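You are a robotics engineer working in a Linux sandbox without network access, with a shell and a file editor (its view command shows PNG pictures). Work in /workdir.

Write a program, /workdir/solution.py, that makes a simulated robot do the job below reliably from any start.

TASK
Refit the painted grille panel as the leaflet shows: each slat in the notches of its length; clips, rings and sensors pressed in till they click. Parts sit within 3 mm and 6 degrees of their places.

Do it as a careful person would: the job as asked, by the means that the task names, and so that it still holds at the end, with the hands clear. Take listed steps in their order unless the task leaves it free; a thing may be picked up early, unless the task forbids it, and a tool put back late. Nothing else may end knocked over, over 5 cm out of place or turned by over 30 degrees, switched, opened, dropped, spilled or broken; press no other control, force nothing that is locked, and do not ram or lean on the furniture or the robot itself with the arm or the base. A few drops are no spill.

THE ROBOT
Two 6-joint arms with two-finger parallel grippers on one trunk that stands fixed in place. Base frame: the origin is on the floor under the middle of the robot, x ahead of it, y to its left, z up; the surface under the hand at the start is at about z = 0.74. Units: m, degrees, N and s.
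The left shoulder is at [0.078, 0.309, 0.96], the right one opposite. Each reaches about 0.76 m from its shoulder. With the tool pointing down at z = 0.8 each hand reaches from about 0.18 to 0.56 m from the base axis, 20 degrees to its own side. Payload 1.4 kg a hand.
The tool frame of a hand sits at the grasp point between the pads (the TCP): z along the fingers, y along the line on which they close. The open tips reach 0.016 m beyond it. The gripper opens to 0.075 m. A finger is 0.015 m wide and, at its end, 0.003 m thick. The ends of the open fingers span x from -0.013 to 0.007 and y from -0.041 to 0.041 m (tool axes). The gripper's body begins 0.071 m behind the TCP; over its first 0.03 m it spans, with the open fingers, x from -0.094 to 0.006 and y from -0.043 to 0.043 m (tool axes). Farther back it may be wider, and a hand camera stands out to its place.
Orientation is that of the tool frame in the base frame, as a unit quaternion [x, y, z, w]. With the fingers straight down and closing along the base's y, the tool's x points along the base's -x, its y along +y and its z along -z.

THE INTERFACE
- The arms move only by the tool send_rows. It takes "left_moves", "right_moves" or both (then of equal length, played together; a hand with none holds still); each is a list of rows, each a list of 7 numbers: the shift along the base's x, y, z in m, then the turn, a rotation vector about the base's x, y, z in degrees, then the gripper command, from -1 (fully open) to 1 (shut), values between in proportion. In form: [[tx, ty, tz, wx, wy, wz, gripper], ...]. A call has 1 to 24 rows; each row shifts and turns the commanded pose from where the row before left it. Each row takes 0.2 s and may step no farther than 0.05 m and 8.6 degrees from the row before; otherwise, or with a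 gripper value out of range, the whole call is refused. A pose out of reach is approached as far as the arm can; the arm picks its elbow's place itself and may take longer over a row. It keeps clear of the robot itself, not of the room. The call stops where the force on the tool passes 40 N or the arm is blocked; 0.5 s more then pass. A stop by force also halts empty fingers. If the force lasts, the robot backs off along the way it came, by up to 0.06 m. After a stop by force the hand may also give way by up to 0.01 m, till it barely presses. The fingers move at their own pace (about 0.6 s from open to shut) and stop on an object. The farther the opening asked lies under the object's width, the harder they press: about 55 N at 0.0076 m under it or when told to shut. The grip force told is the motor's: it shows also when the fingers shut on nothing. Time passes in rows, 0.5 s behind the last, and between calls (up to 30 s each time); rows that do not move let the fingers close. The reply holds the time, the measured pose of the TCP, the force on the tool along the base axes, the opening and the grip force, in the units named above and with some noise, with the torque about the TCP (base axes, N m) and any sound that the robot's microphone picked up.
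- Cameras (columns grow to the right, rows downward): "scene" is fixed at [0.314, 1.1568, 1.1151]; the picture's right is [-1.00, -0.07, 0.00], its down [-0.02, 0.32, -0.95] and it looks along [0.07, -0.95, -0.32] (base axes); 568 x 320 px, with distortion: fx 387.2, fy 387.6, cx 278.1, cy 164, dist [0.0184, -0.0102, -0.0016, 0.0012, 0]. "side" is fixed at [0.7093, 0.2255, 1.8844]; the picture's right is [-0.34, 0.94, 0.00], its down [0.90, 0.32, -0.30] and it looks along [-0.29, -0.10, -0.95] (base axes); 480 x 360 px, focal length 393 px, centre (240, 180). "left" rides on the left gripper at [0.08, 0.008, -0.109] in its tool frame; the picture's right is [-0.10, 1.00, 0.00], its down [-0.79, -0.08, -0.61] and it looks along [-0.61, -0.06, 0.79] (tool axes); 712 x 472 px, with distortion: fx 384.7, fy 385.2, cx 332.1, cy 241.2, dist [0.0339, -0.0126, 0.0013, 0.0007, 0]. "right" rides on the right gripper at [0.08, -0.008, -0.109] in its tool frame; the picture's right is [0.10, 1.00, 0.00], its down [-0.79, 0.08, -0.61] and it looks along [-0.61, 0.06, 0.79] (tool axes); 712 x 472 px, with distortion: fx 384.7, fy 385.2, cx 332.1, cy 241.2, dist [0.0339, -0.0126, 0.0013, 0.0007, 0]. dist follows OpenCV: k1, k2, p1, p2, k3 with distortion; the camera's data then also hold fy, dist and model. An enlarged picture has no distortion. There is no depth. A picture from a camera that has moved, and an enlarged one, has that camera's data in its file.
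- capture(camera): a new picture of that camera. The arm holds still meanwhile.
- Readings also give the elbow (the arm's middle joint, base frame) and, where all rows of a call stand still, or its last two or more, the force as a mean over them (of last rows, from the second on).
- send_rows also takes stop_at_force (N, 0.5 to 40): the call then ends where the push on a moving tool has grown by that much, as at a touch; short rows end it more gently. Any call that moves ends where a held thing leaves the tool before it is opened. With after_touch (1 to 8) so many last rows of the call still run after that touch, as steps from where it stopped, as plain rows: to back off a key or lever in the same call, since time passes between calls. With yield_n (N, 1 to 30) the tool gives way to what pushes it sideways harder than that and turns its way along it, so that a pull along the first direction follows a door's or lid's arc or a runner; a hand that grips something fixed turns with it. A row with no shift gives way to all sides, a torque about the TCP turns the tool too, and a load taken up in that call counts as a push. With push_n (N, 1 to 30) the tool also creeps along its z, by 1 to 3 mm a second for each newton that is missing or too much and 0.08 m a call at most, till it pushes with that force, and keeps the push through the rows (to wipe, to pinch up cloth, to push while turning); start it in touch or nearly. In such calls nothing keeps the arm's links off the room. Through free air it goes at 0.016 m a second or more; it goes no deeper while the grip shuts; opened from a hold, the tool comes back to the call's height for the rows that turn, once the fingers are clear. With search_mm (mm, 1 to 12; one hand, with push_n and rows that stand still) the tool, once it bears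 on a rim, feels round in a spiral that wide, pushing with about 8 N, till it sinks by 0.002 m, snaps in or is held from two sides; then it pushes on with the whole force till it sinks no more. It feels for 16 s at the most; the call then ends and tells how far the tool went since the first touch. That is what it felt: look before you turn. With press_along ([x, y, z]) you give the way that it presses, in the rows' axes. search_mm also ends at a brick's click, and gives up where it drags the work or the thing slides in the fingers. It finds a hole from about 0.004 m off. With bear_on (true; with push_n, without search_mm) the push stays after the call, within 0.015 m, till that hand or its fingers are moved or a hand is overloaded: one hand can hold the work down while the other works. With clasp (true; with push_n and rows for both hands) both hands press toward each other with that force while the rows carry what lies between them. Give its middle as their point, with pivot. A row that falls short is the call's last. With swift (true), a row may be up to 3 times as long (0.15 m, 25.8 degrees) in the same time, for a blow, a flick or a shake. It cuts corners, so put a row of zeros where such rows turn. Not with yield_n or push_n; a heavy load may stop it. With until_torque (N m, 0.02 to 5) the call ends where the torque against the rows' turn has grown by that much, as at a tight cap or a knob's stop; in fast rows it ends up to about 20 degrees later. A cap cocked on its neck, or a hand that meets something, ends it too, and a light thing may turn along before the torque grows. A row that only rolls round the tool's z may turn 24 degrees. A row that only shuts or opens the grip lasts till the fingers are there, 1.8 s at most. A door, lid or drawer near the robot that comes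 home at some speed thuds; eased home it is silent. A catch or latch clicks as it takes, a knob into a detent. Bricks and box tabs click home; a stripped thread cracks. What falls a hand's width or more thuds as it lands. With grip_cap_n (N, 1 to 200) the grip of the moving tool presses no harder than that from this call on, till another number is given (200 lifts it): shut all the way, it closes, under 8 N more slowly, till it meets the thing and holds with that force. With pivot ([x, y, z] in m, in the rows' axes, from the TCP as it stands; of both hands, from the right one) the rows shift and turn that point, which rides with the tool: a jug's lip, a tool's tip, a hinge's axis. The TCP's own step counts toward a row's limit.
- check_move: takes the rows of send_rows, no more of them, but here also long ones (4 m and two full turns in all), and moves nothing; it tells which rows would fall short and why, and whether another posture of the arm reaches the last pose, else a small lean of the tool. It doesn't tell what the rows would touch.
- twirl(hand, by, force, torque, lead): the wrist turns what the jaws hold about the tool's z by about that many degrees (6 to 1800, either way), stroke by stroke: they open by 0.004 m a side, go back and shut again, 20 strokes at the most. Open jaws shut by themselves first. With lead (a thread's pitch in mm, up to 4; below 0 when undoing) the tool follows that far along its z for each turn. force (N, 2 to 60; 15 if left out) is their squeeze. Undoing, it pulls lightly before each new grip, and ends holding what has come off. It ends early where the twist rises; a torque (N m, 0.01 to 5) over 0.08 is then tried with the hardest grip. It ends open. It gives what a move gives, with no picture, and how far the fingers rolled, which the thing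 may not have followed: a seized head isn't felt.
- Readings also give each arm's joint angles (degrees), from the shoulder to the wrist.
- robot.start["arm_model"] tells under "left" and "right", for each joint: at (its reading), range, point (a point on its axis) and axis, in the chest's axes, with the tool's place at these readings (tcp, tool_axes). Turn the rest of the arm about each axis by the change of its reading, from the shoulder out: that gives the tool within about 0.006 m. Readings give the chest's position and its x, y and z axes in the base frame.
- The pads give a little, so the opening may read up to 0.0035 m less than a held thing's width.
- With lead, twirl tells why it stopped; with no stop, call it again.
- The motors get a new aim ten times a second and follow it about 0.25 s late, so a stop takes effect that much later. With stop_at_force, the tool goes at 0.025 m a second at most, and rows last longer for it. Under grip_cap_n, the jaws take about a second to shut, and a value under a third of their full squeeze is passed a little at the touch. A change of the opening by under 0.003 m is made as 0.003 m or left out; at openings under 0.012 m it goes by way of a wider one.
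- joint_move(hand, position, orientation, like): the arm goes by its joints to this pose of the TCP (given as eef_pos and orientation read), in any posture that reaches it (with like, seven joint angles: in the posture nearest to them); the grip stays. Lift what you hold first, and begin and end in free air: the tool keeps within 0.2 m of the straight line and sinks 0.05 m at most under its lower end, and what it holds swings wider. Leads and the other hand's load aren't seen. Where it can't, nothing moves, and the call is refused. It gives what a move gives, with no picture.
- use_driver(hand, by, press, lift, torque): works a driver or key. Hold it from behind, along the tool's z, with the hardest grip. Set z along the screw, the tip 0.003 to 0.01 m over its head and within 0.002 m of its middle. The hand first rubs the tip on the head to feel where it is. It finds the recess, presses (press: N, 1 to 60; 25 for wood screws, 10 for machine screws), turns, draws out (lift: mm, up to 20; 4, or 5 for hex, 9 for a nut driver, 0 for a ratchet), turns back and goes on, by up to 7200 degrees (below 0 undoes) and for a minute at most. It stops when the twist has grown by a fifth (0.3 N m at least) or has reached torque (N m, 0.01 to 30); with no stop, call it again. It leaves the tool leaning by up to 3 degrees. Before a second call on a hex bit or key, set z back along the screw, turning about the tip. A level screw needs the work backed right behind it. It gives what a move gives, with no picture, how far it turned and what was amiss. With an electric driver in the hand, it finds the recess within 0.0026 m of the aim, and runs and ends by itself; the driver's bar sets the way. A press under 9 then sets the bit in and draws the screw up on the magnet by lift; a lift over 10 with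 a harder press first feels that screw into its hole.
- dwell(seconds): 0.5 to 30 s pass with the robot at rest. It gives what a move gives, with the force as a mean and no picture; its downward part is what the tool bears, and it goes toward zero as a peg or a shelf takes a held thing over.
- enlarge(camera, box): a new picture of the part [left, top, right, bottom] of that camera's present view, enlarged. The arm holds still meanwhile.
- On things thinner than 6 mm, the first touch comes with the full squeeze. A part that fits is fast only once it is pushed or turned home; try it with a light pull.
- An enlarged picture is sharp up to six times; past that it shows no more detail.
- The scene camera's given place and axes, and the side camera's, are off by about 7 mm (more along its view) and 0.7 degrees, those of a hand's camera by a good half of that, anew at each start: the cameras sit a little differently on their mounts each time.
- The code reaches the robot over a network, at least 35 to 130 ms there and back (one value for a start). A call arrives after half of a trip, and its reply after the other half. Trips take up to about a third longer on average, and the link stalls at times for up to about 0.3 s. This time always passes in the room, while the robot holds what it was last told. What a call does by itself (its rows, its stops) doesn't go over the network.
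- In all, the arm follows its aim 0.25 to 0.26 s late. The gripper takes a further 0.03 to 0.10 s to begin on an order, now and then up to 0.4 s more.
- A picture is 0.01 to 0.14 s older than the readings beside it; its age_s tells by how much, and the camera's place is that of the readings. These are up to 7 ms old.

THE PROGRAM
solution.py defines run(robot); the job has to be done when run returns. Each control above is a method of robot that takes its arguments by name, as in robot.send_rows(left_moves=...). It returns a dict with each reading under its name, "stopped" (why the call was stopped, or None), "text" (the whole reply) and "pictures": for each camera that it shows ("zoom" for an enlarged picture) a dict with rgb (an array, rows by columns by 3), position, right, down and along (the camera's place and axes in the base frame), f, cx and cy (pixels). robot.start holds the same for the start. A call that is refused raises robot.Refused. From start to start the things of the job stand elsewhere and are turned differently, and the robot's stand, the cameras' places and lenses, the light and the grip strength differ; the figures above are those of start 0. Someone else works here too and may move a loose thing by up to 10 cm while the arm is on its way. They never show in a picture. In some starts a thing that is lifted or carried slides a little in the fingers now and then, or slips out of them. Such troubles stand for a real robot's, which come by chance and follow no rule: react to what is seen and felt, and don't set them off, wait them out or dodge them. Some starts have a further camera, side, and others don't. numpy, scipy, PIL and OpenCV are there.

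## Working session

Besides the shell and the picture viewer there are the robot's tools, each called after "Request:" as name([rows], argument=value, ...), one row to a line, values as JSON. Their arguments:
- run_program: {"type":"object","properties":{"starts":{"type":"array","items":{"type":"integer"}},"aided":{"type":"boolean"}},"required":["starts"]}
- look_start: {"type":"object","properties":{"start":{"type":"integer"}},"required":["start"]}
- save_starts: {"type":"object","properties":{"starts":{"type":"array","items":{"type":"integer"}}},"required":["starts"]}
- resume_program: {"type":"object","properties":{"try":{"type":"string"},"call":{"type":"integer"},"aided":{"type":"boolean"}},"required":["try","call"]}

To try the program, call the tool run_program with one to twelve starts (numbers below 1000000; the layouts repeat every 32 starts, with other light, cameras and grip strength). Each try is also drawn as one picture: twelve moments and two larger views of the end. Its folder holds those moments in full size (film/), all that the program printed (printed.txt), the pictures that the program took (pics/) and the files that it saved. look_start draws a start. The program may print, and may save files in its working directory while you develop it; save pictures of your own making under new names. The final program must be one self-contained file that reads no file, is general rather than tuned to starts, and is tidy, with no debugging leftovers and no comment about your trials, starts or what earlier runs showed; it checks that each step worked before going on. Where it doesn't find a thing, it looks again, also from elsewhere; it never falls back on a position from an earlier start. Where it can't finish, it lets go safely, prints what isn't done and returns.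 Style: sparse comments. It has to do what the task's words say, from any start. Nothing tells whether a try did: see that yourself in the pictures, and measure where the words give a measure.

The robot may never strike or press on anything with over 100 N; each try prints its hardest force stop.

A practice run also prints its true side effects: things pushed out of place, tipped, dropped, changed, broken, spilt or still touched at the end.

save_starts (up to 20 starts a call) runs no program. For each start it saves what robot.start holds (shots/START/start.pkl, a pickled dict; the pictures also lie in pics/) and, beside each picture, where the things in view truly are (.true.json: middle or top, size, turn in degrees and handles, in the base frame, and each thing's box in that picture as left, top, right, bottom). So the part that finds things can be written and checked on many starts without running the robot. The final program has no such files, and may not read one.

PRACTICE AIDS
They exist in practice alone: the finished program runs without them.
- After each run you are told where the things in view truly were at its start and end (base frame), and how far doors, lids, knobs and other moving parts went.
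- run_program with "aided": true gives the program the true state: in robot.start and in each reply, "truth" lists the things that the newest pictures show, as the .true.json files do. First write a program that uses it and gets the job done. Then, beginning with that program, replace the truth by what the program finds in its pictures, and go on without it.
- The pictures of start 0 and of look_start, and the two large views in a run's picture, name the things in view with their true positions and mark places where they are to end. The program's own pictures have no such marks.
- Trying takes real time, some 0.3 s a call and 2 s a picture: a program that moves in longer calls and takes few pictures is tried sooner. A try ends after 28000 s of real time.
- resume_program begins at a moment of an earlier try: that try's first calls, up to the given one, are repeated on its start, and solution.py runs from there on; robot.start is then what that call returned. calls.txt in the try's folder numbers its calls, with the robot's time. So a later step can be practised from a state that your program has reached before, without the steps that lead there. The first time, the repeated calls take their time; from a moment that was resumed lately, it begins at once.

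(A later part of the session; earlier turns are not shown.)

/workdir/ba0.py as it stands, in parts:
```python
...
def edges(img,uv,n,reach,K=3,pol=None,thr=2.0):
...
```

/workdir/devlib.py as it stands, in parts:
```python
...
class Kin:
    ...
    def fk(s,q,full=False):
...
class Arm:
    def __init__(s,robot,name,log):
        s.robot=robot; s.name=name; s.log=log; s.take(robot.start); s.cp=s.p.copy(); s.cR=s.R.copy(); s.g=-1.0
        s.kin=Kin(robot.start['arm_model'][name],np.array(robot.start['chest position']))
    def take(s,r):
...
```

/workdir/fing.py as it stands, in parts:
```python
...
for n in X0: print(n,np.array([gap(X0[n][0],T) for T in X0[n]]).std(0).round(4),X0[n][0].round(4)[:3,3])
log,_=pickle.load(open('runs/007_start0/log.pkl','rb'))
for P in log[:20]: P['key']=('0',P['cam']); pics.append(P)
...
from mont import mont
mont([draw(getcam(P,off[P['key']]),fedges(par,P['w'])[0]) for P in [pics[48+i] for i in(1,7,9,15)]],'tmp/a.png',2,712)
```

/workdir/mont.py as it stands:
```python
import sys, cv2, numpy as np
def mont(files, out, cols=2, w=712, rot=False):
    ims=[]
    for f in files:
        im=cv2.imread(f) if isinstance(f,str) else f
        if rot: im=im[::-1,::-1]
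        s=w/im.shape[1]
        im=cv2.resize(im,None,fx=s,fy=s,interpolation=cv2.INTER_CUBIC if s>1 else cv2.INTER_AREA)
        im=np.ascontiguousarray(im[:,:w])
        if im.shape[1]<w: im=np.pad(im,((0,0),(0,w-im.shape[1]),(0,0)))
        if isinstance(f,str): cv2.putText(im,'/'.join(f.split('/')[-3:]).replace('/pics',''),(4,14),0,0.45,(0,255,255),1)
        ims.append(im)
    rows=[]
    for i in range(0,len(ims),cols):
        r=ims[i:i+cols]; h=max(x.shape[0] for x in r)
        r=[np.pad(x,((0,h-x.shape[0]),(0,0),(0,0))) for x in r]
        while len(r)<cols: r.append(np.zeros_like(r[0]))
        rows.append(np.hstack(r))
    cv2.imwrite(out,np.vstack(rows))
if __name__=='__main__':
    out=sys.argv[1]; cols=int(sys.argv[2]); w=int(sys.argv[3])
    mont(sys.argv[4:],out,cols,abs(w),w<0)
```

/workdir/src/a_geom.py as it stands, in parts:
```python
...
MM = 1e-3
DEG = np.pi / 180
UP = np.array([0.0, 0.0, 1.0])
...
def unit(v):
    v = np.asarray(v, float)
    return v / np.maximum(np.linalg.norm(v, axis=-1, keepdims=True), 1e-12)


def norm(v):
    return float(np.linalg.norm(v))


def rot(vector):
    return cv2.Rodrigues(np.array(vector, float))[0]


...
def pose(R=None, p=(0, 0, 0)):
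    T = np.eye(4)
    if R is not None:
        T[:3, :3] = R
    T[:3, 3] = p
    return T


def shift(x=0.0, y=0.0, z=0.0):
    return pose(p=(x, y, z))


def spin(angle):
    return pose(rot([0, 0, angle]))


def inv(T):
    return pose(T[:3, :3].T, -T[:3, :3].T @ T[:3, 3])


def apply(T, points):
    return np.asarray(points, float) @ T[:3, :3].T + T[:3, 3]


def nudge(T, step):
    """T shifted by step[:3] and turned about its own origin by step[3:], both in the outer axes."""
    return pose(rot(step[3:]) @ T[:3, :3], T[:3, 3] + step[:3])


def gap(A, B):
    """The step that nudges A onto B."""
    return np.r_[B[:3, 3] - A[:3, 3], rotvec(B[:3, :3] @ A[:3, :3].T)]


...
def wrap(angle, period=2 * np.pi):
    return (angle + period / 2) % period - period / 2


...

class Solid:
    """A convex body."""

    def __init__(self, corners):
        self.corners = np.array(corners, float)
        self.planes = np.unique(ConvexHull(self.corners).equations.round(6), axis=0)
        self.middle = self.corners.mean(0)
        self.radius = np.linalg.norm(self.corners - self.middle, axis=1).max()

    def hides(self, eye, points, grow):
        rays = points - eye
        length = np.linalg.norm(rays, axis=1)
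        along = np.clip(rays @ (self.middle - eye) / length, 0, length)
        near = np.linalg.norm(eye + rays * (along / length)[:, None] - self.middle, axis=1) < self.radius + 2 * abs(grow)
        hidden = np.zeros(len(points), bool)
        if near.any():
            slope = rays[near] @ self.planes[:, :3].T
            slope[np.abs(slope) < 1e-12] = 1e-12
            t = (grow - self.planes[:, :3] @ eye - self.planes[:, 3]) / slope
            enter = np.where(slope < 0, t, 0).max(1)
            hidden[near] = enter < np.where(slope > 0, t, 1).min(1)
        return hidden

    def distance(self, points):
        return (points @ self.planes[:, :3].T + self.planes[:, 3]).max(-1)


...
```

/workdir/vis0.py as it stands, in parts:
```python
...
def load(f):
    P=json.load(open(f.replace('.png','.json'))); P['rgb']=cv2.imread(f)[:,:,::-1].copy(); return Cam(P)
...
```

```bash
cd /workdir
python3 - <<'E'
s=open('/workdir/src/a_geom.py').read()
s=s[:s.index('class Solid')].rstrip()+'\n'
open('/workdir/src/a_geom.py','w').write(s)
E
cat > src/b_shapes.py <<'E'


# ---------------------------------------------------------------- shapes (given in mm)

PLAIN, DARK, WHITE, CHROME = range(4)
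FACES = 20


def facets(corners):
    planes = ConvexHull(corners).equations
    planes = planes[np.unique(planes.round(5) + 0.0, axis=0, return_index=True)[1]]
    return planes[np.arange(FACES) % len(planes)]


class Shape:
    """Convex solids with a tone each, and points along the edges that a camera may see."""

    def __init__(self):
        self.edges, self.corners, self.tones, self.probes = [], [], [], []

    def solid(self, corners, tone=PLAIN):
        self.corners.append(np.array(corners, float) * MM)
        self.tones.append(tone)

    def prism(self, outline, low, high, tone=PLAIN):
        self.solid([(x, y, z) for x, y in outline for z in (low, high)], tone)

    def line(self, a, b, step, out=(0, 0, 0), bulge=0.0, margin=1.0):
        """With a bulge, this is the axis of a rounded edge, of which only the outline shows."""
        a, b = np.array(a, float), np.array(b, float)
        length = norm(b - a)
        count = max(int(round((length - 2 * margin) / step)), 1)
        for s in margin + (np.arange(count) + 0.5) * (length - 2 * margin) / count:
            self.edges.append(np.r_[(a + (b - a) * s / length) * MM, unit(b - a), out, bulge * MM])

    def circle(self, r, z, count, at=(0, 0), span=(0, 2 * np.pi)):
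        for a in span[0] + (np.arange(count) + 0.5) * (span[1] - span[0]) / count:
            c, s = np.cos(a), np.sin(a)
            self.edges.append(np.r_[np.array([at[0] + r * c, at[1] + r * s, z]) * MM, -s, c, 0, 0, 0, 0, 0])

    def drum(self, r0, z0, r1, z1, tone, at=(0, 0)):
        a = np.arange(16) * np.pi / 8
        self.solid([(at[0] + r * np.cos(b), at[1] + r * np.sin(b), z) for r, z in ((r0, z0), (r1, z1)) for b in a], tone)

    def flanks(self, r, z0, z1, step, at=(0, 0)):
        for side in (1, -1):
            self.line((*at, z0), (*at, z1), step, bulge=side * r, margin=0.5)

    def bar(self, x, y, z, tone, step, rounding=0.0, skip=()):
        self.solid(list(itertools.product(x, y, z)), tone)
        inner = np.array([x, y, z], float) + [rounding, -rounding]
        for axis in range(3):
            u, v = [k for k in range(3) if k != axis]
            for i, j in itertools.product((0, 1), (0, 1)):
                out = np.zeros(3)
                out[[u, v]] = 2 * i - 1, 2 * j - 1
                if any(out @ face > 0 for face in skip):
                    continue
                a = np.zeros(3)
                a[[u, v]] = inner[u, i], inner[v, j]
                b = a.copy()
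                a[axis], b[axis] = inner[axis]
                self.line(a, b, step if norm(b - a) > 30 else 2.5, out, rounding, margin=0.5)

    def probe(self, tone, points):
        self.probes += [np.r_[np.array(p) * MM, tone] for p in points]

    def done(self):
        self.edges = np.array(self.edges).reshape(-1, 10)
        self.probes = np.array(self.probes).reshape(-1, 4)
        self.tones = np.array(self.tones)
        self.planes = np.array([facets(c) for c in self.corners])
        self.middles = np.array([c.mean(0) for c in self.corners])
        self.radii = np.array([np.linalg.norm(c - c.mean(0), axis=1).max() for c in self.corners])
        self.hull = np.vstack(self.corners)
        self.hull = self.hull[ConvexHull(self.hull).vertices]
        self.middle = (self.hull.min(0) + self.hull.max(0)) / 2
        self.radius = np.linalg.norm(self.hull - self.middle, axis=1).max()
        return self


def around(r, z, count=8):
    return [(r * np.cos(a), r * np.sin(a), z) for a in np.arange(count) * 2 * np.pi / count]


# The world's frame is the panel's: origin in the middle of its top face, x away from the robot, y to the left.
TABLE = -28 * MM
NOTCH_X = (-39, -13, 13, 39)
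NOTCH_DEPTH = 10.5
BOSSES = [(x, side * (110 + x / 4)) for side in (1, -1) for x in (-57, 57)]
BOSS_HEIGHT = 6
FOG_HOLES = [(22, 181), (22, -181)]
SENSOR_HOLES = [(-44, 166), (-44, -166)]


def panel_shape():
    s = Shape()
    for side in (1, -1):
        def at(x, y, z=0):
            return x, side * (y + x / 4), z

        for z, step in ((0, 9), (-22, 20)):
            s.line((75, 0, z), (75, side * 203, z), step)
            s.line((-75, 0, z), (-75, side * 181, z), step)
            s.line((58, side * 220, z), (-14, side * 220, z), step * 0.6)
            s.line((-28, side * 215.64, z), (-65, side * 195.45, z), step * 0.6)
        for x in (53, -53):
            s.line((x, 0, 0), at(x, 98), 8)
        walls = [-53] + [x + d for x in NOTCH_X for d in (-5.8, 5.8)] + [53]
        for a, b in zip(walls[::2], walls[1::2]):
            s.line(at(a, 98), at(b, 98), 3.5, margin=1.5)
            s.prism([at(x, y)[:2] for x in (a, b) for y in (98, 113)], -22, 0)
        for x in NOTCH_X:
            end = side * (110.8 + x / 4)
            s.line((x - 5.8, end, 0), (x + 5.8, end, 0), 3, margin=1.5)
            for wall in (x - 5.8, x + 5.8):
                s.line(at(wall, 98), (wall, end, 0), 3, margin=1.5)
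        s.prism([at(-75, 112)[:2], at(75, 112)[:2], (75, side * 220), (-20, side * 220), (-75, side * 190)], -22, 0)
        s.prism([(side * x, y * (113 + side * x / 4)) for x in (53, 75) for y in (1, -1)], -22, 0)
    s.prism([(x, y * (98 + x / 4)) for x in (53, -53) for y in (1, -1)], -22, -19.5, DARK)
    s.prism([(x, y) for x in (91, -91) for y in (236, -236)], -28, -22)
    for x, y in ((80, 60), (80, -60), (-80, 60), (-80, -60), (0, 225), (0, -225)):
        dx, dy = (5, 12) if x else (12, 5)
        s.prism([(x + i * dx, y + j * dy) for i in (1, -1) for j in (1, -1)], -22, -12)
    for xy in BOSSES:
        s.drum(5.8, 0, 5.8, BOSS_HEIGHT, DARK, xy)
        s.circle(5.8, 0, 10, xy)
        s.circle(5.6, BOSS_HEIGHT - 0.2, 10, xy)
    for xy in FOG_HOLES:
        s.circle(21.3, 0, 32, xy)
    for xy in SENSOR_HOLES:
        s.circle(8, 0, 16, xy)
    return s.done()


def slat_shape(half, eh=10, cap=15, cz=18, r1=0.8, r2=1.5, cw=5, top=22):
    s = Shape()
    s.bar((-half, half), (-5, 5), (0, eh), DARK, 9, r1)
    s.bar((cap - half, half - cap), (-5, 5), (eh, cz), DARK, 9, r1, skip=[-UP])
    s.bar((cap - half, half - cap), (-cw, cw), (cz, top), CHROME, 9, r2, skip=[-UP])
    s.probe(DARK, [(e * (half - x), y, 9) for e in (1, -1) for x in (4, 8, 11) for y in (-2, 2)])
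    s.probe(DARK, [(x * (half - 20), y, z) for x in (-1, -0.5, 0, 0.5, 1) for y in (-4.9, 4.9) for z in (6, 12)])
    return s.done()


def trim_shape(th=4, hr=6.6, hx=58.75, L=71, W=11, rl=40, rw=7.5, top=16, r1=0.3, r2=1.5, cr=6):
    s = Shape()
    s.prism([(x * a, y * b) for x in (1, -1) for y in (1, -1) for a, b in ((L, W - cr * 0.6), (L - cr * 0.6, W))], 0, th, CHROME)
    for side in (1, -1):
        for z in (0, th):
            s.line((cr - L, side * W, z), (L - cr, side * W, z), 6)
            s.line((side * L, cr - W, z), (side * L, W - cr, z), 3)
        s.circle(hr, th, 16, (side * hx, 0))
    for k, (x, y) in enumerate(((1, 1), (-1, 1), (-1, -1), (1, -1))):
        s.circle(cr, th, 2, (x * (L - cr), y * (W - cr)), (k * np.pi / 2, (k + 1) * np.pi / 2))
    s.bar((-rl, rl), (-rw, rw), (th, top), CHROME, 8, r2, skip=[-UP])
    return s.done()


def clip_shape(sr=3, tr=1.8, tz=3, hz=14, hr=9.5, cz=23, cr=7.5, top=25):
    s = Shape()
    s.drum(tr, 0, sr, tz, DARK)
    s.drum(sr, tz, sr, hz, DARK)
    s.drum(hr, hz, hr, cz, DARK)
    s.drum(hr, cz, cr, top, DARK)
    for r, z, count in ((tr, 0, 8), (sr, tz, 8), (hr, hz, 28), (hr, cz, 28), (cr, top, 24)):
        s.circle(r, z, count)
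    s.flanks(sr, tz, hz, 1.4)
    s.flanks(hr, hz, cz, 1.4)
    s.probe(DARK, [(0, 0, z) for z in (4, 7, 10, 19)] + around(6, 17) + around(5.5, 22))
    return s.done()


def fog_shape(br=20.5, fz=16, fr=24, cz=24.5, cr=22.5, tz=26, lr=18.5, top=34, b0=20.5, bz=1.0):
    s = Shape()
    s.drum(br, bz, br, fz, DARK)
    s.drum(b0, 0, br, bz, DARK)
    s.drum(fr, fz, fr, cz, DARK)
    s.drum(fr, cz, cr, tz, DARK)
    s.drum(lr, tz, 13, 31, CHROME)
    s.drum(13, 31, 4, top, CHROME)
    for r, z in ((b0, 0), (br, bz), (fr, fz), (fr, cz), (cr, tz), (lr, tz)):
        s.circle(r, z, 36)
    s.flanks(br, bz, fz, 2.5)
    s.flanks(fr, fz, cz, 2.5)
    s.probe(DARK, around(21.7, 25, 12) + around(20, 6, 12))
    s.probe(CHROME, around(8, 32.3))
    return s.done()


def ring_shape(R=29, cz=12, cr=27, top=14, ir=19.5, lz=10, br=24.6):
    s = Shape()
    for k in range(12):
        turns = (k * np.pi / 6, (k + 1) * np.pi / 6)
        for section in (((br + 0.9, 0), (R, 0), (R, lz), (br + 0.9, lz)), ((ir + 0.7, lz), (R, lz), (R, cz), (cr, top), (ir + 0.7, top))):
            s.solid([(r * np.cos(a), r * np.sin(a), z) for r, z in section for a in turns], CHROME)
    for r, z in ((R, 0), (R, cz), (cr, top), (ir, top), (ir, lz), (br, 0)):
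        s.circle(r, z, 36)
    s.flanks(R, 0, cz, 2.5)
    return s.done()


def sensor_shape(sr=7.5, hz=16, hr=11, cz=24.5, cr=9.7, top=26, b0=7.0, bz=1.0):
    s = Shape()
    s.drum(b0, 0, sr, bz, DARK)
    s.drum(sr, bz, sr, hz, DARK)
    s.drum(hr, hz, hr, cz, WHITE)
    s.drum(hr, cz, cr, top, WHITE)
    for r, z, count in ((b0, 0, 24), (sr, bz, 24), (hr, hz, 28), (hr, cz, 28)):
        s.circle(r, z, count)
    s.flanks(sr, bz, hz, 1.8)
    s.flanks(hr, hz, cz, 1.8)
    s.probe(WHITE, around(4, 26) + [(0, 0, 26)])
    s.probe(DARK, around(7.2, 5))
    return s.done()


def hand_shape(width, eye):
    """The gripper in its tool frame, with its camera at eye."""
    s = Shape()
    for side in (1, -1):
        def at(x, y, z):
            return x, side * (y + width / MM / 2), z

        levels = ((15.8, -7.3, 2.9), (-11.9, -30, 7.7), (-34.7, -52, 17.2), (-48, -76, 28), (-52, -94, 30), (-71, -94, 30))
        for pair in zip(levels, levels[1:]):
            s.solid([at(x, y, z) for z, back, thick in pair for x in (6.3, back) for y in (0, thick)], DARK)
        s.line(at(6.3, 2.86, 15.3), at(6.3, 7.65, -11.9), 2.5, margin=3)
        s.line(at(6.3, 7.65, -11.9), at(6.3, 14.3, -27.9), 2.5, margin=2)
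        for y in (1.0, 1.45, 1.9):
            s.line(at(6.3, y - 0.2, 15.3), at(6.3, y + 0.2, 15.3), 1, margin=0)
        s.line(at(4.5, 0, 15.3), at(-7.3, 0, 15.3), 2.2, margin=1.5)
        s.line(at(-7.3, 0, 15.3), at(-35.6, 0.92, -19.7), 3, margin=4)
    s.prism([(x, y) for x in (-94, 9) for y in (-47, 47)], -88, -59, DARK)
    s.drum(31, -88, 31, -200, DARK, (-44, 0))
    x, y, z = eye / MM + (7.5, 0, -9.5)
    s.solid([(x + a, y + b, z + c) for a, c in ((16, -2), (2, 16), (-16, 2), (-2, -16)) for b in (12, -12)], DARK)
    s.solid([(a, y * (a > 0) + b, z + c) for a in (-15, x) for b in (4, -4) for c in (4, -4)], DARK)
    return s.done()


class Scene:
    """Placed shapes, for rays and distances."""

    def __init__(self, placed):
        planes = []
        for shape, T in placed:
            normals = shape.planes[..., :3] @ T[:3, :3].T
            planes.append(np.dstack([normals, shape.planes[..., 3] - normals @ T[:3, 3]]))
        self.planes = np.concatenate(planes)
        self.middles = np.vstack([apply(T, shape.middles) for shape, T in placed])
        self.radii = np.concatenate([shape.radii for shape, _ in placed])
        self.tones = np.concatenate([shape.tones for shape, _ in placed])
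        self.owners = np.concatenate([np.full(len(shape.radii), k) for k, (shape, _) in enumerate(placed)])

    def cast(self, eye, rays, grow=0.0):
        """Depth, tone and owner of what each unit ray meets first. A solid round the eye doesn't count."""
        grow = np.broadcast_to(grow, self.radii.shape)
        offset = self.middles - eye
        along = rays @ offset.T
        ray, solid = np.nonzero((offset ** 2).sum(1) - along ** 2 < (self.radii + 2 * np.abs(grow)) ** 2)
        room = grow[:, None] - self.planes[..., :3] @ eye - self.planes[..., 3]
        slope = np.einsum("pfk,pk->pf", self.planes[solid, :, :3], rays[ray])
        t = room[solid] / np.where(np.abs(slope) < 1e-12, 1e-12, slope)
        enter = np.where(slope < 0, t, -1).max(1)
        hit = (enter < np.where(slope >= 0, t, 9).min(1)) & (enter > 0.03)
        depths = np.full(along.shape, np.inf)
        depths[ray[hit], solid[hit]] = enter[hit]
        first = depths.argmin(1)
        depth = depths.min(1)
        met = np.isfinite(depth)
        return depth, np.where(met, self.tones[first], PLAIN), np.where(met, self.owners[first], -1)

    def clearance(self, points, limit=0.03):
        """For each point, about how far it is from the nearest solid, up to limit."""
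        apart = (points ** 2).sum(1)[:, None] - 2 * points @ self.middles.T + (self.middles ** 2).sum(1)
        point, solid = np.nonzero(apart < (self.radii + limit) ** 2)
        planes = self.planes[solid]
        result = np.full(len(points), limit)
        np.minimum.at(result, point, (np.einsum("pfk,pk->pf", planes[..., :3], points[point]) + planes[..., 3]).max(1))
        return result
E
cat > src/c_vision.py <<'E'


# ---------------------------------------------------------------- pictures and model fitting

LINEAR = ((np.arange(256) / 255) ** 2.2).astype(np.float32)


def camera_pose(picture):
    u, _, vt = np.linalg.svd(np.array([picture["right"], picture["down"], picture["along"]], float).T)
    return pose(u @ vt, picture["position"])


def edge_maps(rgb, spread):
    """How well each pixel lies on an edge: 16 maps by the way it brightens, then 8 by direction alone."""
    tone = cv2.GaussianBlur(rgb.astype(np.float32), (0, 0), 0.9)
    gx, gy = cv2.Sobel(tone, -1, 1, 0, scale=1 / 8), cv2.Sobel(tone, -1, 0, 1, scale=1 / 8)
    red = gx[..., 0] ** 2 + gy[..., 0] ** 2 > gx[..., 2] ** 2 + gy[..., 2] ** 2
    gx, gy = np.where(red, gx[..., 0], gx[..., 2]), np.where(red, gy[..., 0], gy[..., 2])
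    size, angle = cv2.cartToPolar(gx, gy)
    size = np.maximum(size - 0.9 * cv2.blur(size, (7, 7)), 0) ** 2
    strength = (255 * size / (size + 1.5)).astype(np.uint8)
    way = (angle * (64 / np.pi) + 0.5).astype(np.uint8) & 127
    table = np.zeros(256, np.uint8)
    kernel = cv2.getStructuringElement(cv2.MORPH_ELLIPSE, (2 * spread + 1,) * 2)
    maps = []
    for k in range(16):
        table[:128] = 255 * np.clip((32 - np.abs(wrap(np.arange(128) * 360 / 128 - 22.5 * k, 360))) / 16, 0, 1)
        agree = cv2.multiply(cv2.LUT(way, table), strength, scale=1 / 255)
        maps.append(cv2.blur(cv2.dilate(agree, kernel), (3, 3)))
    return np.array(maps + [np.maximum(maps[k], maps[k + 8]) for k in range(8)])


def map_index(normals, signs):
    way = np.round(np.arctan2(normals[..., 1], normals[..., 0]) * 8 / np.pi).astype(int)
    return np.where(signs == 0, 16 + way % 8, (way + 8 * (signs < 0)) % 16)


class View:
    """A picture, where it was taken from (T), and the shapes that ride with the camera."""

    def __init__(self, picture, T, riders=()):
        self.rgb = np.ascontiguousarray(picture["rgb"], np.uint8)
        self.T = T
        self.riders = list(riders)
        self.f = np.array([picture["f"], picture.get("fy", picture["f"])], float)
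        self.centre = np.array([picture["cx"], picture["cy"]], float) - 0.5
        self.dist = np.array(picture.get("dist", np.zeros(5)), float)
        self.size = np.array(self.rgb.shape[1::-1])
        self.light = cv2.GaussianBlur(LINEAR[self.rgb], (0, 0), 0.7)
        self.maps = {}
        rough = self.rgb[::8, ::8].reshape(-1, 3).astype(float)
        grey = rough[(np.ptp(rough, axis=1) < 0.25 * rough.max(1)) & (rough.max(1) > 60)]
        self.grey = float(np.median(grey)) if len(grey) > 50 else 140.0

    @property
    def eye(self):
        return self.T[:3, 3]

    def project(self, points):
        local = (points - self.eye) @ self.T[:3, :3]
        depth = np.maximum(local[..., 2], 1e-3)
        x, y = local[..., 0] / depth, local[..., 1] / depth
        k1, k2, p1, p2, k3 = self.dist[:5]
        r = np.minimum(x * x + y * y, 2.0)
        gain = 1 + r * (k1 + r * (k2 + r * k3))
        return np.stack([x * gain + 2 * p1 * x * y + p2 * np.minimum(r + 2 * x * x, 6),
                         y * gain + p1 * np.minimum(r + 2 * y * y, 6) + 2 * p2 * x * y], -1) * self.f + self.centre

    def inside(self, uv, margin=4):
        return ((uv >= margin) & (uv <= self.size - 1 - margin)).all(-1)

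    def hand(self):
        return [(shape, self.T @ T) for shape, T in self.riders]

    def edge_maps(self, spread):
        if spread not in self.maps:
            self.maps[spread] = edge_maps(self.rgb, spread)
        return self.maps[spread]

    def colours(self, uv):
        uv = np.clip(np.round(uv).astype(int), 0, self.size - 1)
        return self.rgb[uv[..., 1], uv[..., 0]].astype(float)

    def edges_across(self, uv, normals, signs, reach):
        """Offsets and strengths of the three clearest edges along each normal."""
        steps = np.arange(-reach - 1, reach + 1.01, 0.5)
        line = uv[:, None] + steps[None, :, None] * normals[:, None]
        profile = 0
        for aside in (-1.2, 0, 1.2):
            at = (line + aside * normals[:, None, ::-1] * (1, -1)).astype(np.float32)
            profile = profile + cv2.remap(self.light, at[..., 0], at[..., 1], cv2.INTER_CUBIC, borderMode=cv2.BORDER_REPLICATE) / 3
        slope = profile[:, 2:] - profile[:, :-2]
        size = np.where(slope.sum(2) * signs[:, None] < 0, 0, np.sqrt((slope ** 2).sum(2)))
        a, b, c = size[:, :-2], size[:, 1:-1], size[:, 2:]
        offset = steps[2:-2] + 0.25 * (a - c) / np.minimum(a - 2 * b + c, -1e-9)
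        strength = np.sqrt(((116 * slope[:, 1:-1] / (np.maximum(profile[:, 2:-2], 0) + 0.004) ** 0.55) ** 2).mean(2))
        strength = np.where((b > a) & (b >= c) & (strength > 1.5), strength, 0)
        best = np.argsort(-strength, 1)[:, :3]
        return np.clip(np.take_along_axis(offset, best, 1), -99, 99), np.take_along_axis(strength, best, 1)


def outline(view, shape, T, others=(), margin=1.2 * MM):
    """The edge points of a shape that the view should show: points, tangents, and which side is the brighter."""
    points, tangents = apply(T, shape.edges[:, :3]), shape.edges[:, 3:6] @ T[:3, :3].T
    out, bulge = shape.edges[:, 6:9] @ T[:3, :3].T, shape.edges[:, 9]
    to_eye = view.eye - points
    square = to_eye - tangents * (to_eye * tangents).sum(1)[:, None]
    across = unit(np.cross(tangents, square))
    facing = (across * out).sum(1)
    k = np.minimum(np.abs(bulge) / np.maximum(np.linalg.norm(square, axis=1), 1e-6), 1)
    points = points + across * (bulge * np.where(facing < 0, -1, 1) * np.sqrt(1 - k * k))[:, None] + unit(square) * (np.abs(bulge) * k)[:, None]
    keep = view.inside(view.project(points)) & (np.linalg.norm(square, axis=1) > 0.2 * np.linalg.norm(to_eye, axis=1)) & (k < 0.9)
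    keep &= (bulge == 0) | ~out.any(1) | (np.abs(facing) > 0.98)
    points, tangents, across = points[keep], tangents[keep], across[keep]
    if not len(points):
        return points, tangents, np.zeros(0)
    scene = Scene([(shape, T)] + list(others) + view.hand())
    distance = np.linalg.norm(points - view.eye, axis=1)
    depth = scene.cast(view.eye, unit(points - view.eye), np.where(scene.owners == 0, -0.3 * MM, margin))[0]
    seen = depth > distance - 3 * margin
    aside = across * np.maximum(0.8 * MM, 1.3 * distance / view.f[0])[:, None]
    dark = (scene.cast(view.eye, unit(np.vstack([points + aside, points - aside]) - view.eye))[1] == DARK).reshape(2, -1)
    seen &= ~dark.all(0)
    return points[seen], tangents[seen], (dark[1].astype(float) - dark[0])[seen]


def image_edges(view, points, tangents):
    uv = view.project(points)
    along = unit(view.project(points + 1e-4 * tangents) - uv)
    return uv, along[:, ::-1] * (-1, 1)


def sensitivity(view, points, normals, pivot):
    """Pixels along each normal for a step of the shape about pivot."""
    local = (points - view.eye) @ view.T[:3, :3]
    g = np.c_[normals, -(normals * local[:, :2]).sum(1) / local[:, 2]] * view.f[0] / local[:, 2:] @ view.T[:3, :3].T
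    return np.c_[g, np.cross(points - pivot, g)]


def moved(T, step, pivot):
    return nudge(shift(*pivot), step) @ shift(*-pivot) @ T


class Fit:
    """A fitted pose, the share of its edges that were found, and its covariance about the pivot."""

    def __init__(self, T, score=0.0, count=0, cov=None):
        self.T, self.score, self.count = T, score, count
        self.cov = np.eye(6) if cov is None else cov


def best_steps(view, shape, T, steps, pivot, others=(), spread=2, keep=1):
    """The poses, out of many small steps from T, whose edges lie best on those of the picture."""
    points, tangents, signs = outline(view, shape, T, others)
    if len(points) < 8:
        return [T]
    some = np.unique(np.linspace(0, len(points) - 1, 110).astype(int))
    points, tangents, signs = points[some], tangents[some], signs[some]
    uv, normals = image_edges(view, points, tangents)
    flow = [sensitivity(view, points, np.tile(axis, (len(uv), 1)), pivot).astype(np.float32) for axis in np.eye(2)]
    u, v = [np.clip(uv[:, k].astype(np.float32) + 0.5 + steps.astype(np.float32) @ flow[k].T, 0, view.size[k] - 1).astype(np.int32) for k in (0, 1)]
    scores = view.edge_maps(spread)[map_index(normals, signs), v, u].mean(1)
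    found = []
    for _ in range(keep):
        k = scores.argmax()
        found.append(moved(T, steps[k], pivot))
        scores[(np.abs(u - u[k]) + np.abs(v - v[k])).mean(1) < 2 * spread + 2] = -1
    return found


def refine(views, shape, T, sigma, pivot=None, others=(), rounds=((5, 2.0), (3, 1.0), (3, 0.6)), anchor=None):
    """Pulls the shape's edges onto the pictures'. sigma (6 values or a covariance) holds it near anchor."""
    anchor = T if anchor is None else anchor
    pivot = apply(anchor, shape.middle) if pivot is None else pivot
    held = np.linalg.inv(np.diag(np.square(sigma)) if np.ndim(sigma) == 1 else sigma)
    local = apply(inv(anchor), pivot)
    for reach, width in rounds:
        centre = apply(T, local)
        rows = []
        for view in views:
            points, tangents, signs = outline(view, shape, T, others)
            if len(points):
                zoom = np.sqrt(max(view.f[0] / 400, 1))
                uv, normals = image_edges(view, points, tangents)
                offsets, strengths = view.edges_across(uv, normals, signs, int(np.ceil(reach * zoom)))
                rows.append((sensitivity(view, points, normals, centre) / zoom, offsets / zoom, strengths))
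        if sum(len(row[0]) for row in rows) < 8:
            return Fit(T)
        J, offsets, strengths = (np.vstack(column) for column in zip(*rows))
        merit = strengths ** 2 / (strengths ** 2 + 9) * (strengths / (strengths.max(1, keepdims=True) + 1e-6)) ** 0.3
        away = gap(anchor @ shift(*local), T @ shift(*local))
        step, each = np.zeros(6), np.arange(len(J))
        for _ in range(7):
            match = merit / (1 + ((offsets - (J @ step)[:, None]) / (1.5 * width)) ** 2) ** 2
            pick = match.argmax(1)
            weight = match[each, pick] / width ** 2
            known = J.T @ (J * weight[:, None]) + held
            step = np.linalg.solve(known, J.T @ (weight * offsets[each, pick]) - held @ away)
        T = moved(T, step, centre)
    close = np.abs(offsets - (J @ step)[:, None]) < 1.0
    return Fit(T, float((close * merit).max(1).mean()), len(J), np.linalg.inv(known))
E
cat > build.py <<'E'
import glob,sys
src=''.join(open(f).read() for f in sorted(glob.glob('/workdir/src/[a-z]_*.py')))
open('/workdir/core.py','w').write(src)
if 'final' in sys.argv: open('/workdir/solution.py','w').write(src)
E
python3 build.py
cat > dv.py <<'E'
from core import *
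import pickle
from mont import mont
def draw(view,items,sc=1,others=(),crop=None):
    im=cv2.resize(view.rgb[:,:,::-1],None,fx=sc,fy=sc,interpolation=cv2.INTER_CUBIC); U=[]
    for k,(shape,T) in enumerate(items):
        p,t,s=outline(view,shape,T,list(others)+[x for j,x in enumerate(items) if j!=k])
        if not len(p): continue
        uv,n=image_edges(view,p,t); uv=(uv+0.5)*sc-0.5; U.append(uv)
        for u,nn,ss in zip(uv,n,s):
            cv2.circle(im,(int(u[0]*16),int(u[1]*16)),12,(0,255,255) if ss==0 else (0,0,255),-1,cv2.LINE_AA,4)
    if crop and U:
        U=np.vstack(U); c=(U.min(0)+U.max(0))/2; h=max(np.ptp(U[:,0])/1.5,np.ptp(U[:,1]))/2+crop
        im=cv2.getRectSubPix(im,(int(h*3),int(h*2)),tuple(map(float,c)))
    return im
def grid(*axes):
    return np.array(list(itertools.product(*axes)))
E
cat > meas.py <<'E'
from dv import *
from devlib import Kin
import inspect
log,st=pickle.load(open('runs/007_start0/log.pkl','rb'))
K={n:Kin(st['arm_model'][n],np.array(st['chest position'])) for n in('left','right')}
DQ={'left':np.radians([-0.91,-0.03,-0.77,-0.28,-2.16,1.27]),'right':np.radians([-1.21,.24,-.1,.45,-1.41,1.2])}; OFF={'left':[9.9,-1.3,-4.4],'right':[1.1,1,1.7]}
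def view(P):
    n=P['cam']; Tr=pose(P['R'],P['p']); X=nudge(inv(Tr)@camera_pose(P),np.r_[np.array(OFF[n])*MM,0,0,0])
    T0=pose(*K[n].fk(P['q'])[::-1]); T1=pose(*K[n].fk(P['q']+DQ[n])[::-1])
    return View(P,shift(0,0,-0.004)@T1@inv(T0)@Tr@X,[(hand_shape(P['w'],X[:3,3]),inv(X))])
lying=lambda yaw: spin(yaw*DEG)@shift(0,0,.0095)@pose(rot([0,-np.pi/2,0]))@shift(0,0,-.0125)
J={'ring':(ring_shape,{},shift(.369,.512,.74),['R']),'sensor':(sensor_shape,{},shift(.444,.494,.74),['hr']),'fog':(fog_shape,{},shift(.526,.501,.74),['fr','top']),
   'trim':(trim_shape,{},shift(.305,.647,.74)@spin(-4*DEG),['L','r1']),'slatend':(slat_shape,{'half':119.75},shift(.329,.337,.74)@spin(-95*DEG),['half']),'clip':(clip_shape,{},shift(.443,-.295,.74)@lying(96),['hr'])}
ims=[]
for tag,(fn,kw,T0,fixed) in J.items():
    par={k:v.default for k,v in inspect.signature(fn).parameters.items()}; par.update(kw); free=[k for k in par if k not in fixed]; p0=dict(par)
    V=[];Ts=[]
    for i,P in enumerate(log):
        if P['tag']==tag:
            vf=view(log[i-1]); v=view(P); sh=fn(**par); g=np.arange(-16,16.1,1)*MM
            T=best_steps(vf,sh,T0,grid(g,g,[0],[0],[0],np.arange(-3,3.1,1.5)*DEG),T0[:3,3])[0]
            sg=[.01,.01,.004,.5*DEG,.5*DEG,3*DEG]; T=refine([vf],sh,T,sg).T; f=refine([vf,v],sh,T,sg); V.append((vf,v)); Ts.append(f.T)
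    for it in range(6):
        sh=fn(**par); A=np.diag([1/1.5**2]*len(free)); b=-A@np.array([par[k]-p0[k] for k in free]); wd=[2,2,1.2,.8,.6,.6][it]; sc=[]
        for j,vs in enumerate(V):
            f=refine(vs,sh,Ts[j],[.01,.01,.004,.05*DEG,.05*DEG,3*DEG],rounds=((4,wd),)); Ts[j]=T=f.T; sc.append(round(f.score,2)); v=vs[1]; z=np.sqrt(v.f[0]/400)
            p,t,s=outline(v,sh,T); uv,n=image_edges(v,p,t); of,stg=v.edges_across(uv,n,s,int(4*z)); m=stg**2/(stg**2+9)*(stg/(stg.max(1,keepdims=True)+1e-6))**.5/(1+(of/z/1.5/wd)**2)**2; k=m.argmax(1); r=np.arange(len(k)); w=m[r,k]/(wd*z)**2; d=of[r,k]
            Jp=sensitivity(v,p,n,T[:3,3])[:,[0,1,2,5]]; G=[]
            for kk in free:
                p2=dict(par); p2[kk]+=0.002; q=outline(v,fn(**p2),T)[0]; nn=np.linalg.norm(q[None]-p[:,None],axis=2); q=np.where((nn.min(1)<2e-5)[:,None],q[nn.argmin(1)],p); G.append(((v.project(q)-uv)*n).sum(1)/0.002)
            G=np.array(G).T; Hi=np.linalg.inv(Jp.T@(Jp*w[:,None])+np.diag([1e4,1e4,1e5,1e2])); C=Jp.T@(G*w[:,None])
            A=A+G.T@(G*w[:,None])-C.T@Hi@C; b=b+G.T@(w*d)-C.T@Hi@(Jp.T@(w*d))
        for k,x in zip(free,np.linalg.solve(A,b)): par[k]+=x
        for k in('r1','r2','bz'):
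            if k in par: par[k]=max(par[k],0.1)
    print(tag,sc,[(T[:3,3]*1000).round(1) for T in Ts],{k:round(float(v),2) for k,v in par.items()})
    ims+=[draw(vs[1],[(fn(**par),T)],crop=15) for vs,T in zip(V,Ts)]
mont(ims,'tmp/a.png',3,560)
E
time python3 meas.py
```

```text
ring [0.72, 0.7] [array([371.3, 512.8, 738.7]), array([373.3, 512.2, 736.9])] {'R': 29.0, 'cz': 10.61, 'cr': 27.26, 'top': 13.82, 'ir': 19.8, 'lz': 10.1, 'br': 24.83}
sensor [0.85, 0.7] [array([446.5, 493.1, 738.5]), array([447.5, 495.1, 737.2])] {'sr': 7.55, 'hz': 16.12, 'hr': 11.0, 'cz': 25.07, 'cr': 9.7, 'top': 26.0, 'b0': 7.17, 'bz': 0.99}
fog [0.73] [array([532. , 502.4, 737.6])] {'br': 20.03, 'fz': 15.93, 'fr': 24.0, 'cz': 24.68, 'cr': 22.4, 'tz': 26.27, 'lr': 18.49, 'top': 34.0, 'b0': 19.77, 'bz': 1.86}
trim [0.88, 0.86] [array([307.2, 646.9, 740.4]), array([308.6, 649.6, 738.3])] {'th': 6.07, 'hr': 6.74, 'hx': 59.1, 'L': 71.0, 'W': 10.95, 'rl': 40.05, 'rw': 8.76, 'top': 14.91, 'r1': 0.3, 'r2': 2.08, 'cr': 6.08}
slatend [0.83, 0.89] [array([332.9, 337.6, 733.9]), array([336.9, 338. , 732.5])] {'half': 119.75, 'eh': 9.87, 'cap': 15.93, 'cz': 18.1, 'r1': 1.06, 'r2': 0.94, 'cw': 4.62, 'top': 22.4}
clip [0.9, 0.8] [array([ 437.6, -284.4,  744.7]), array([ 440.6, -285.9,  741.8])] {'sr': 3.09, 'tr': 0.54, 'tz': 2.7, 'hz': 14.09, 'hr': 9.5, 'cz': 23.73, 'cr': 7.73, 'top': 25.22}
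real	0m7.918s
user	0m7.489s
sys	0m0.296s
```

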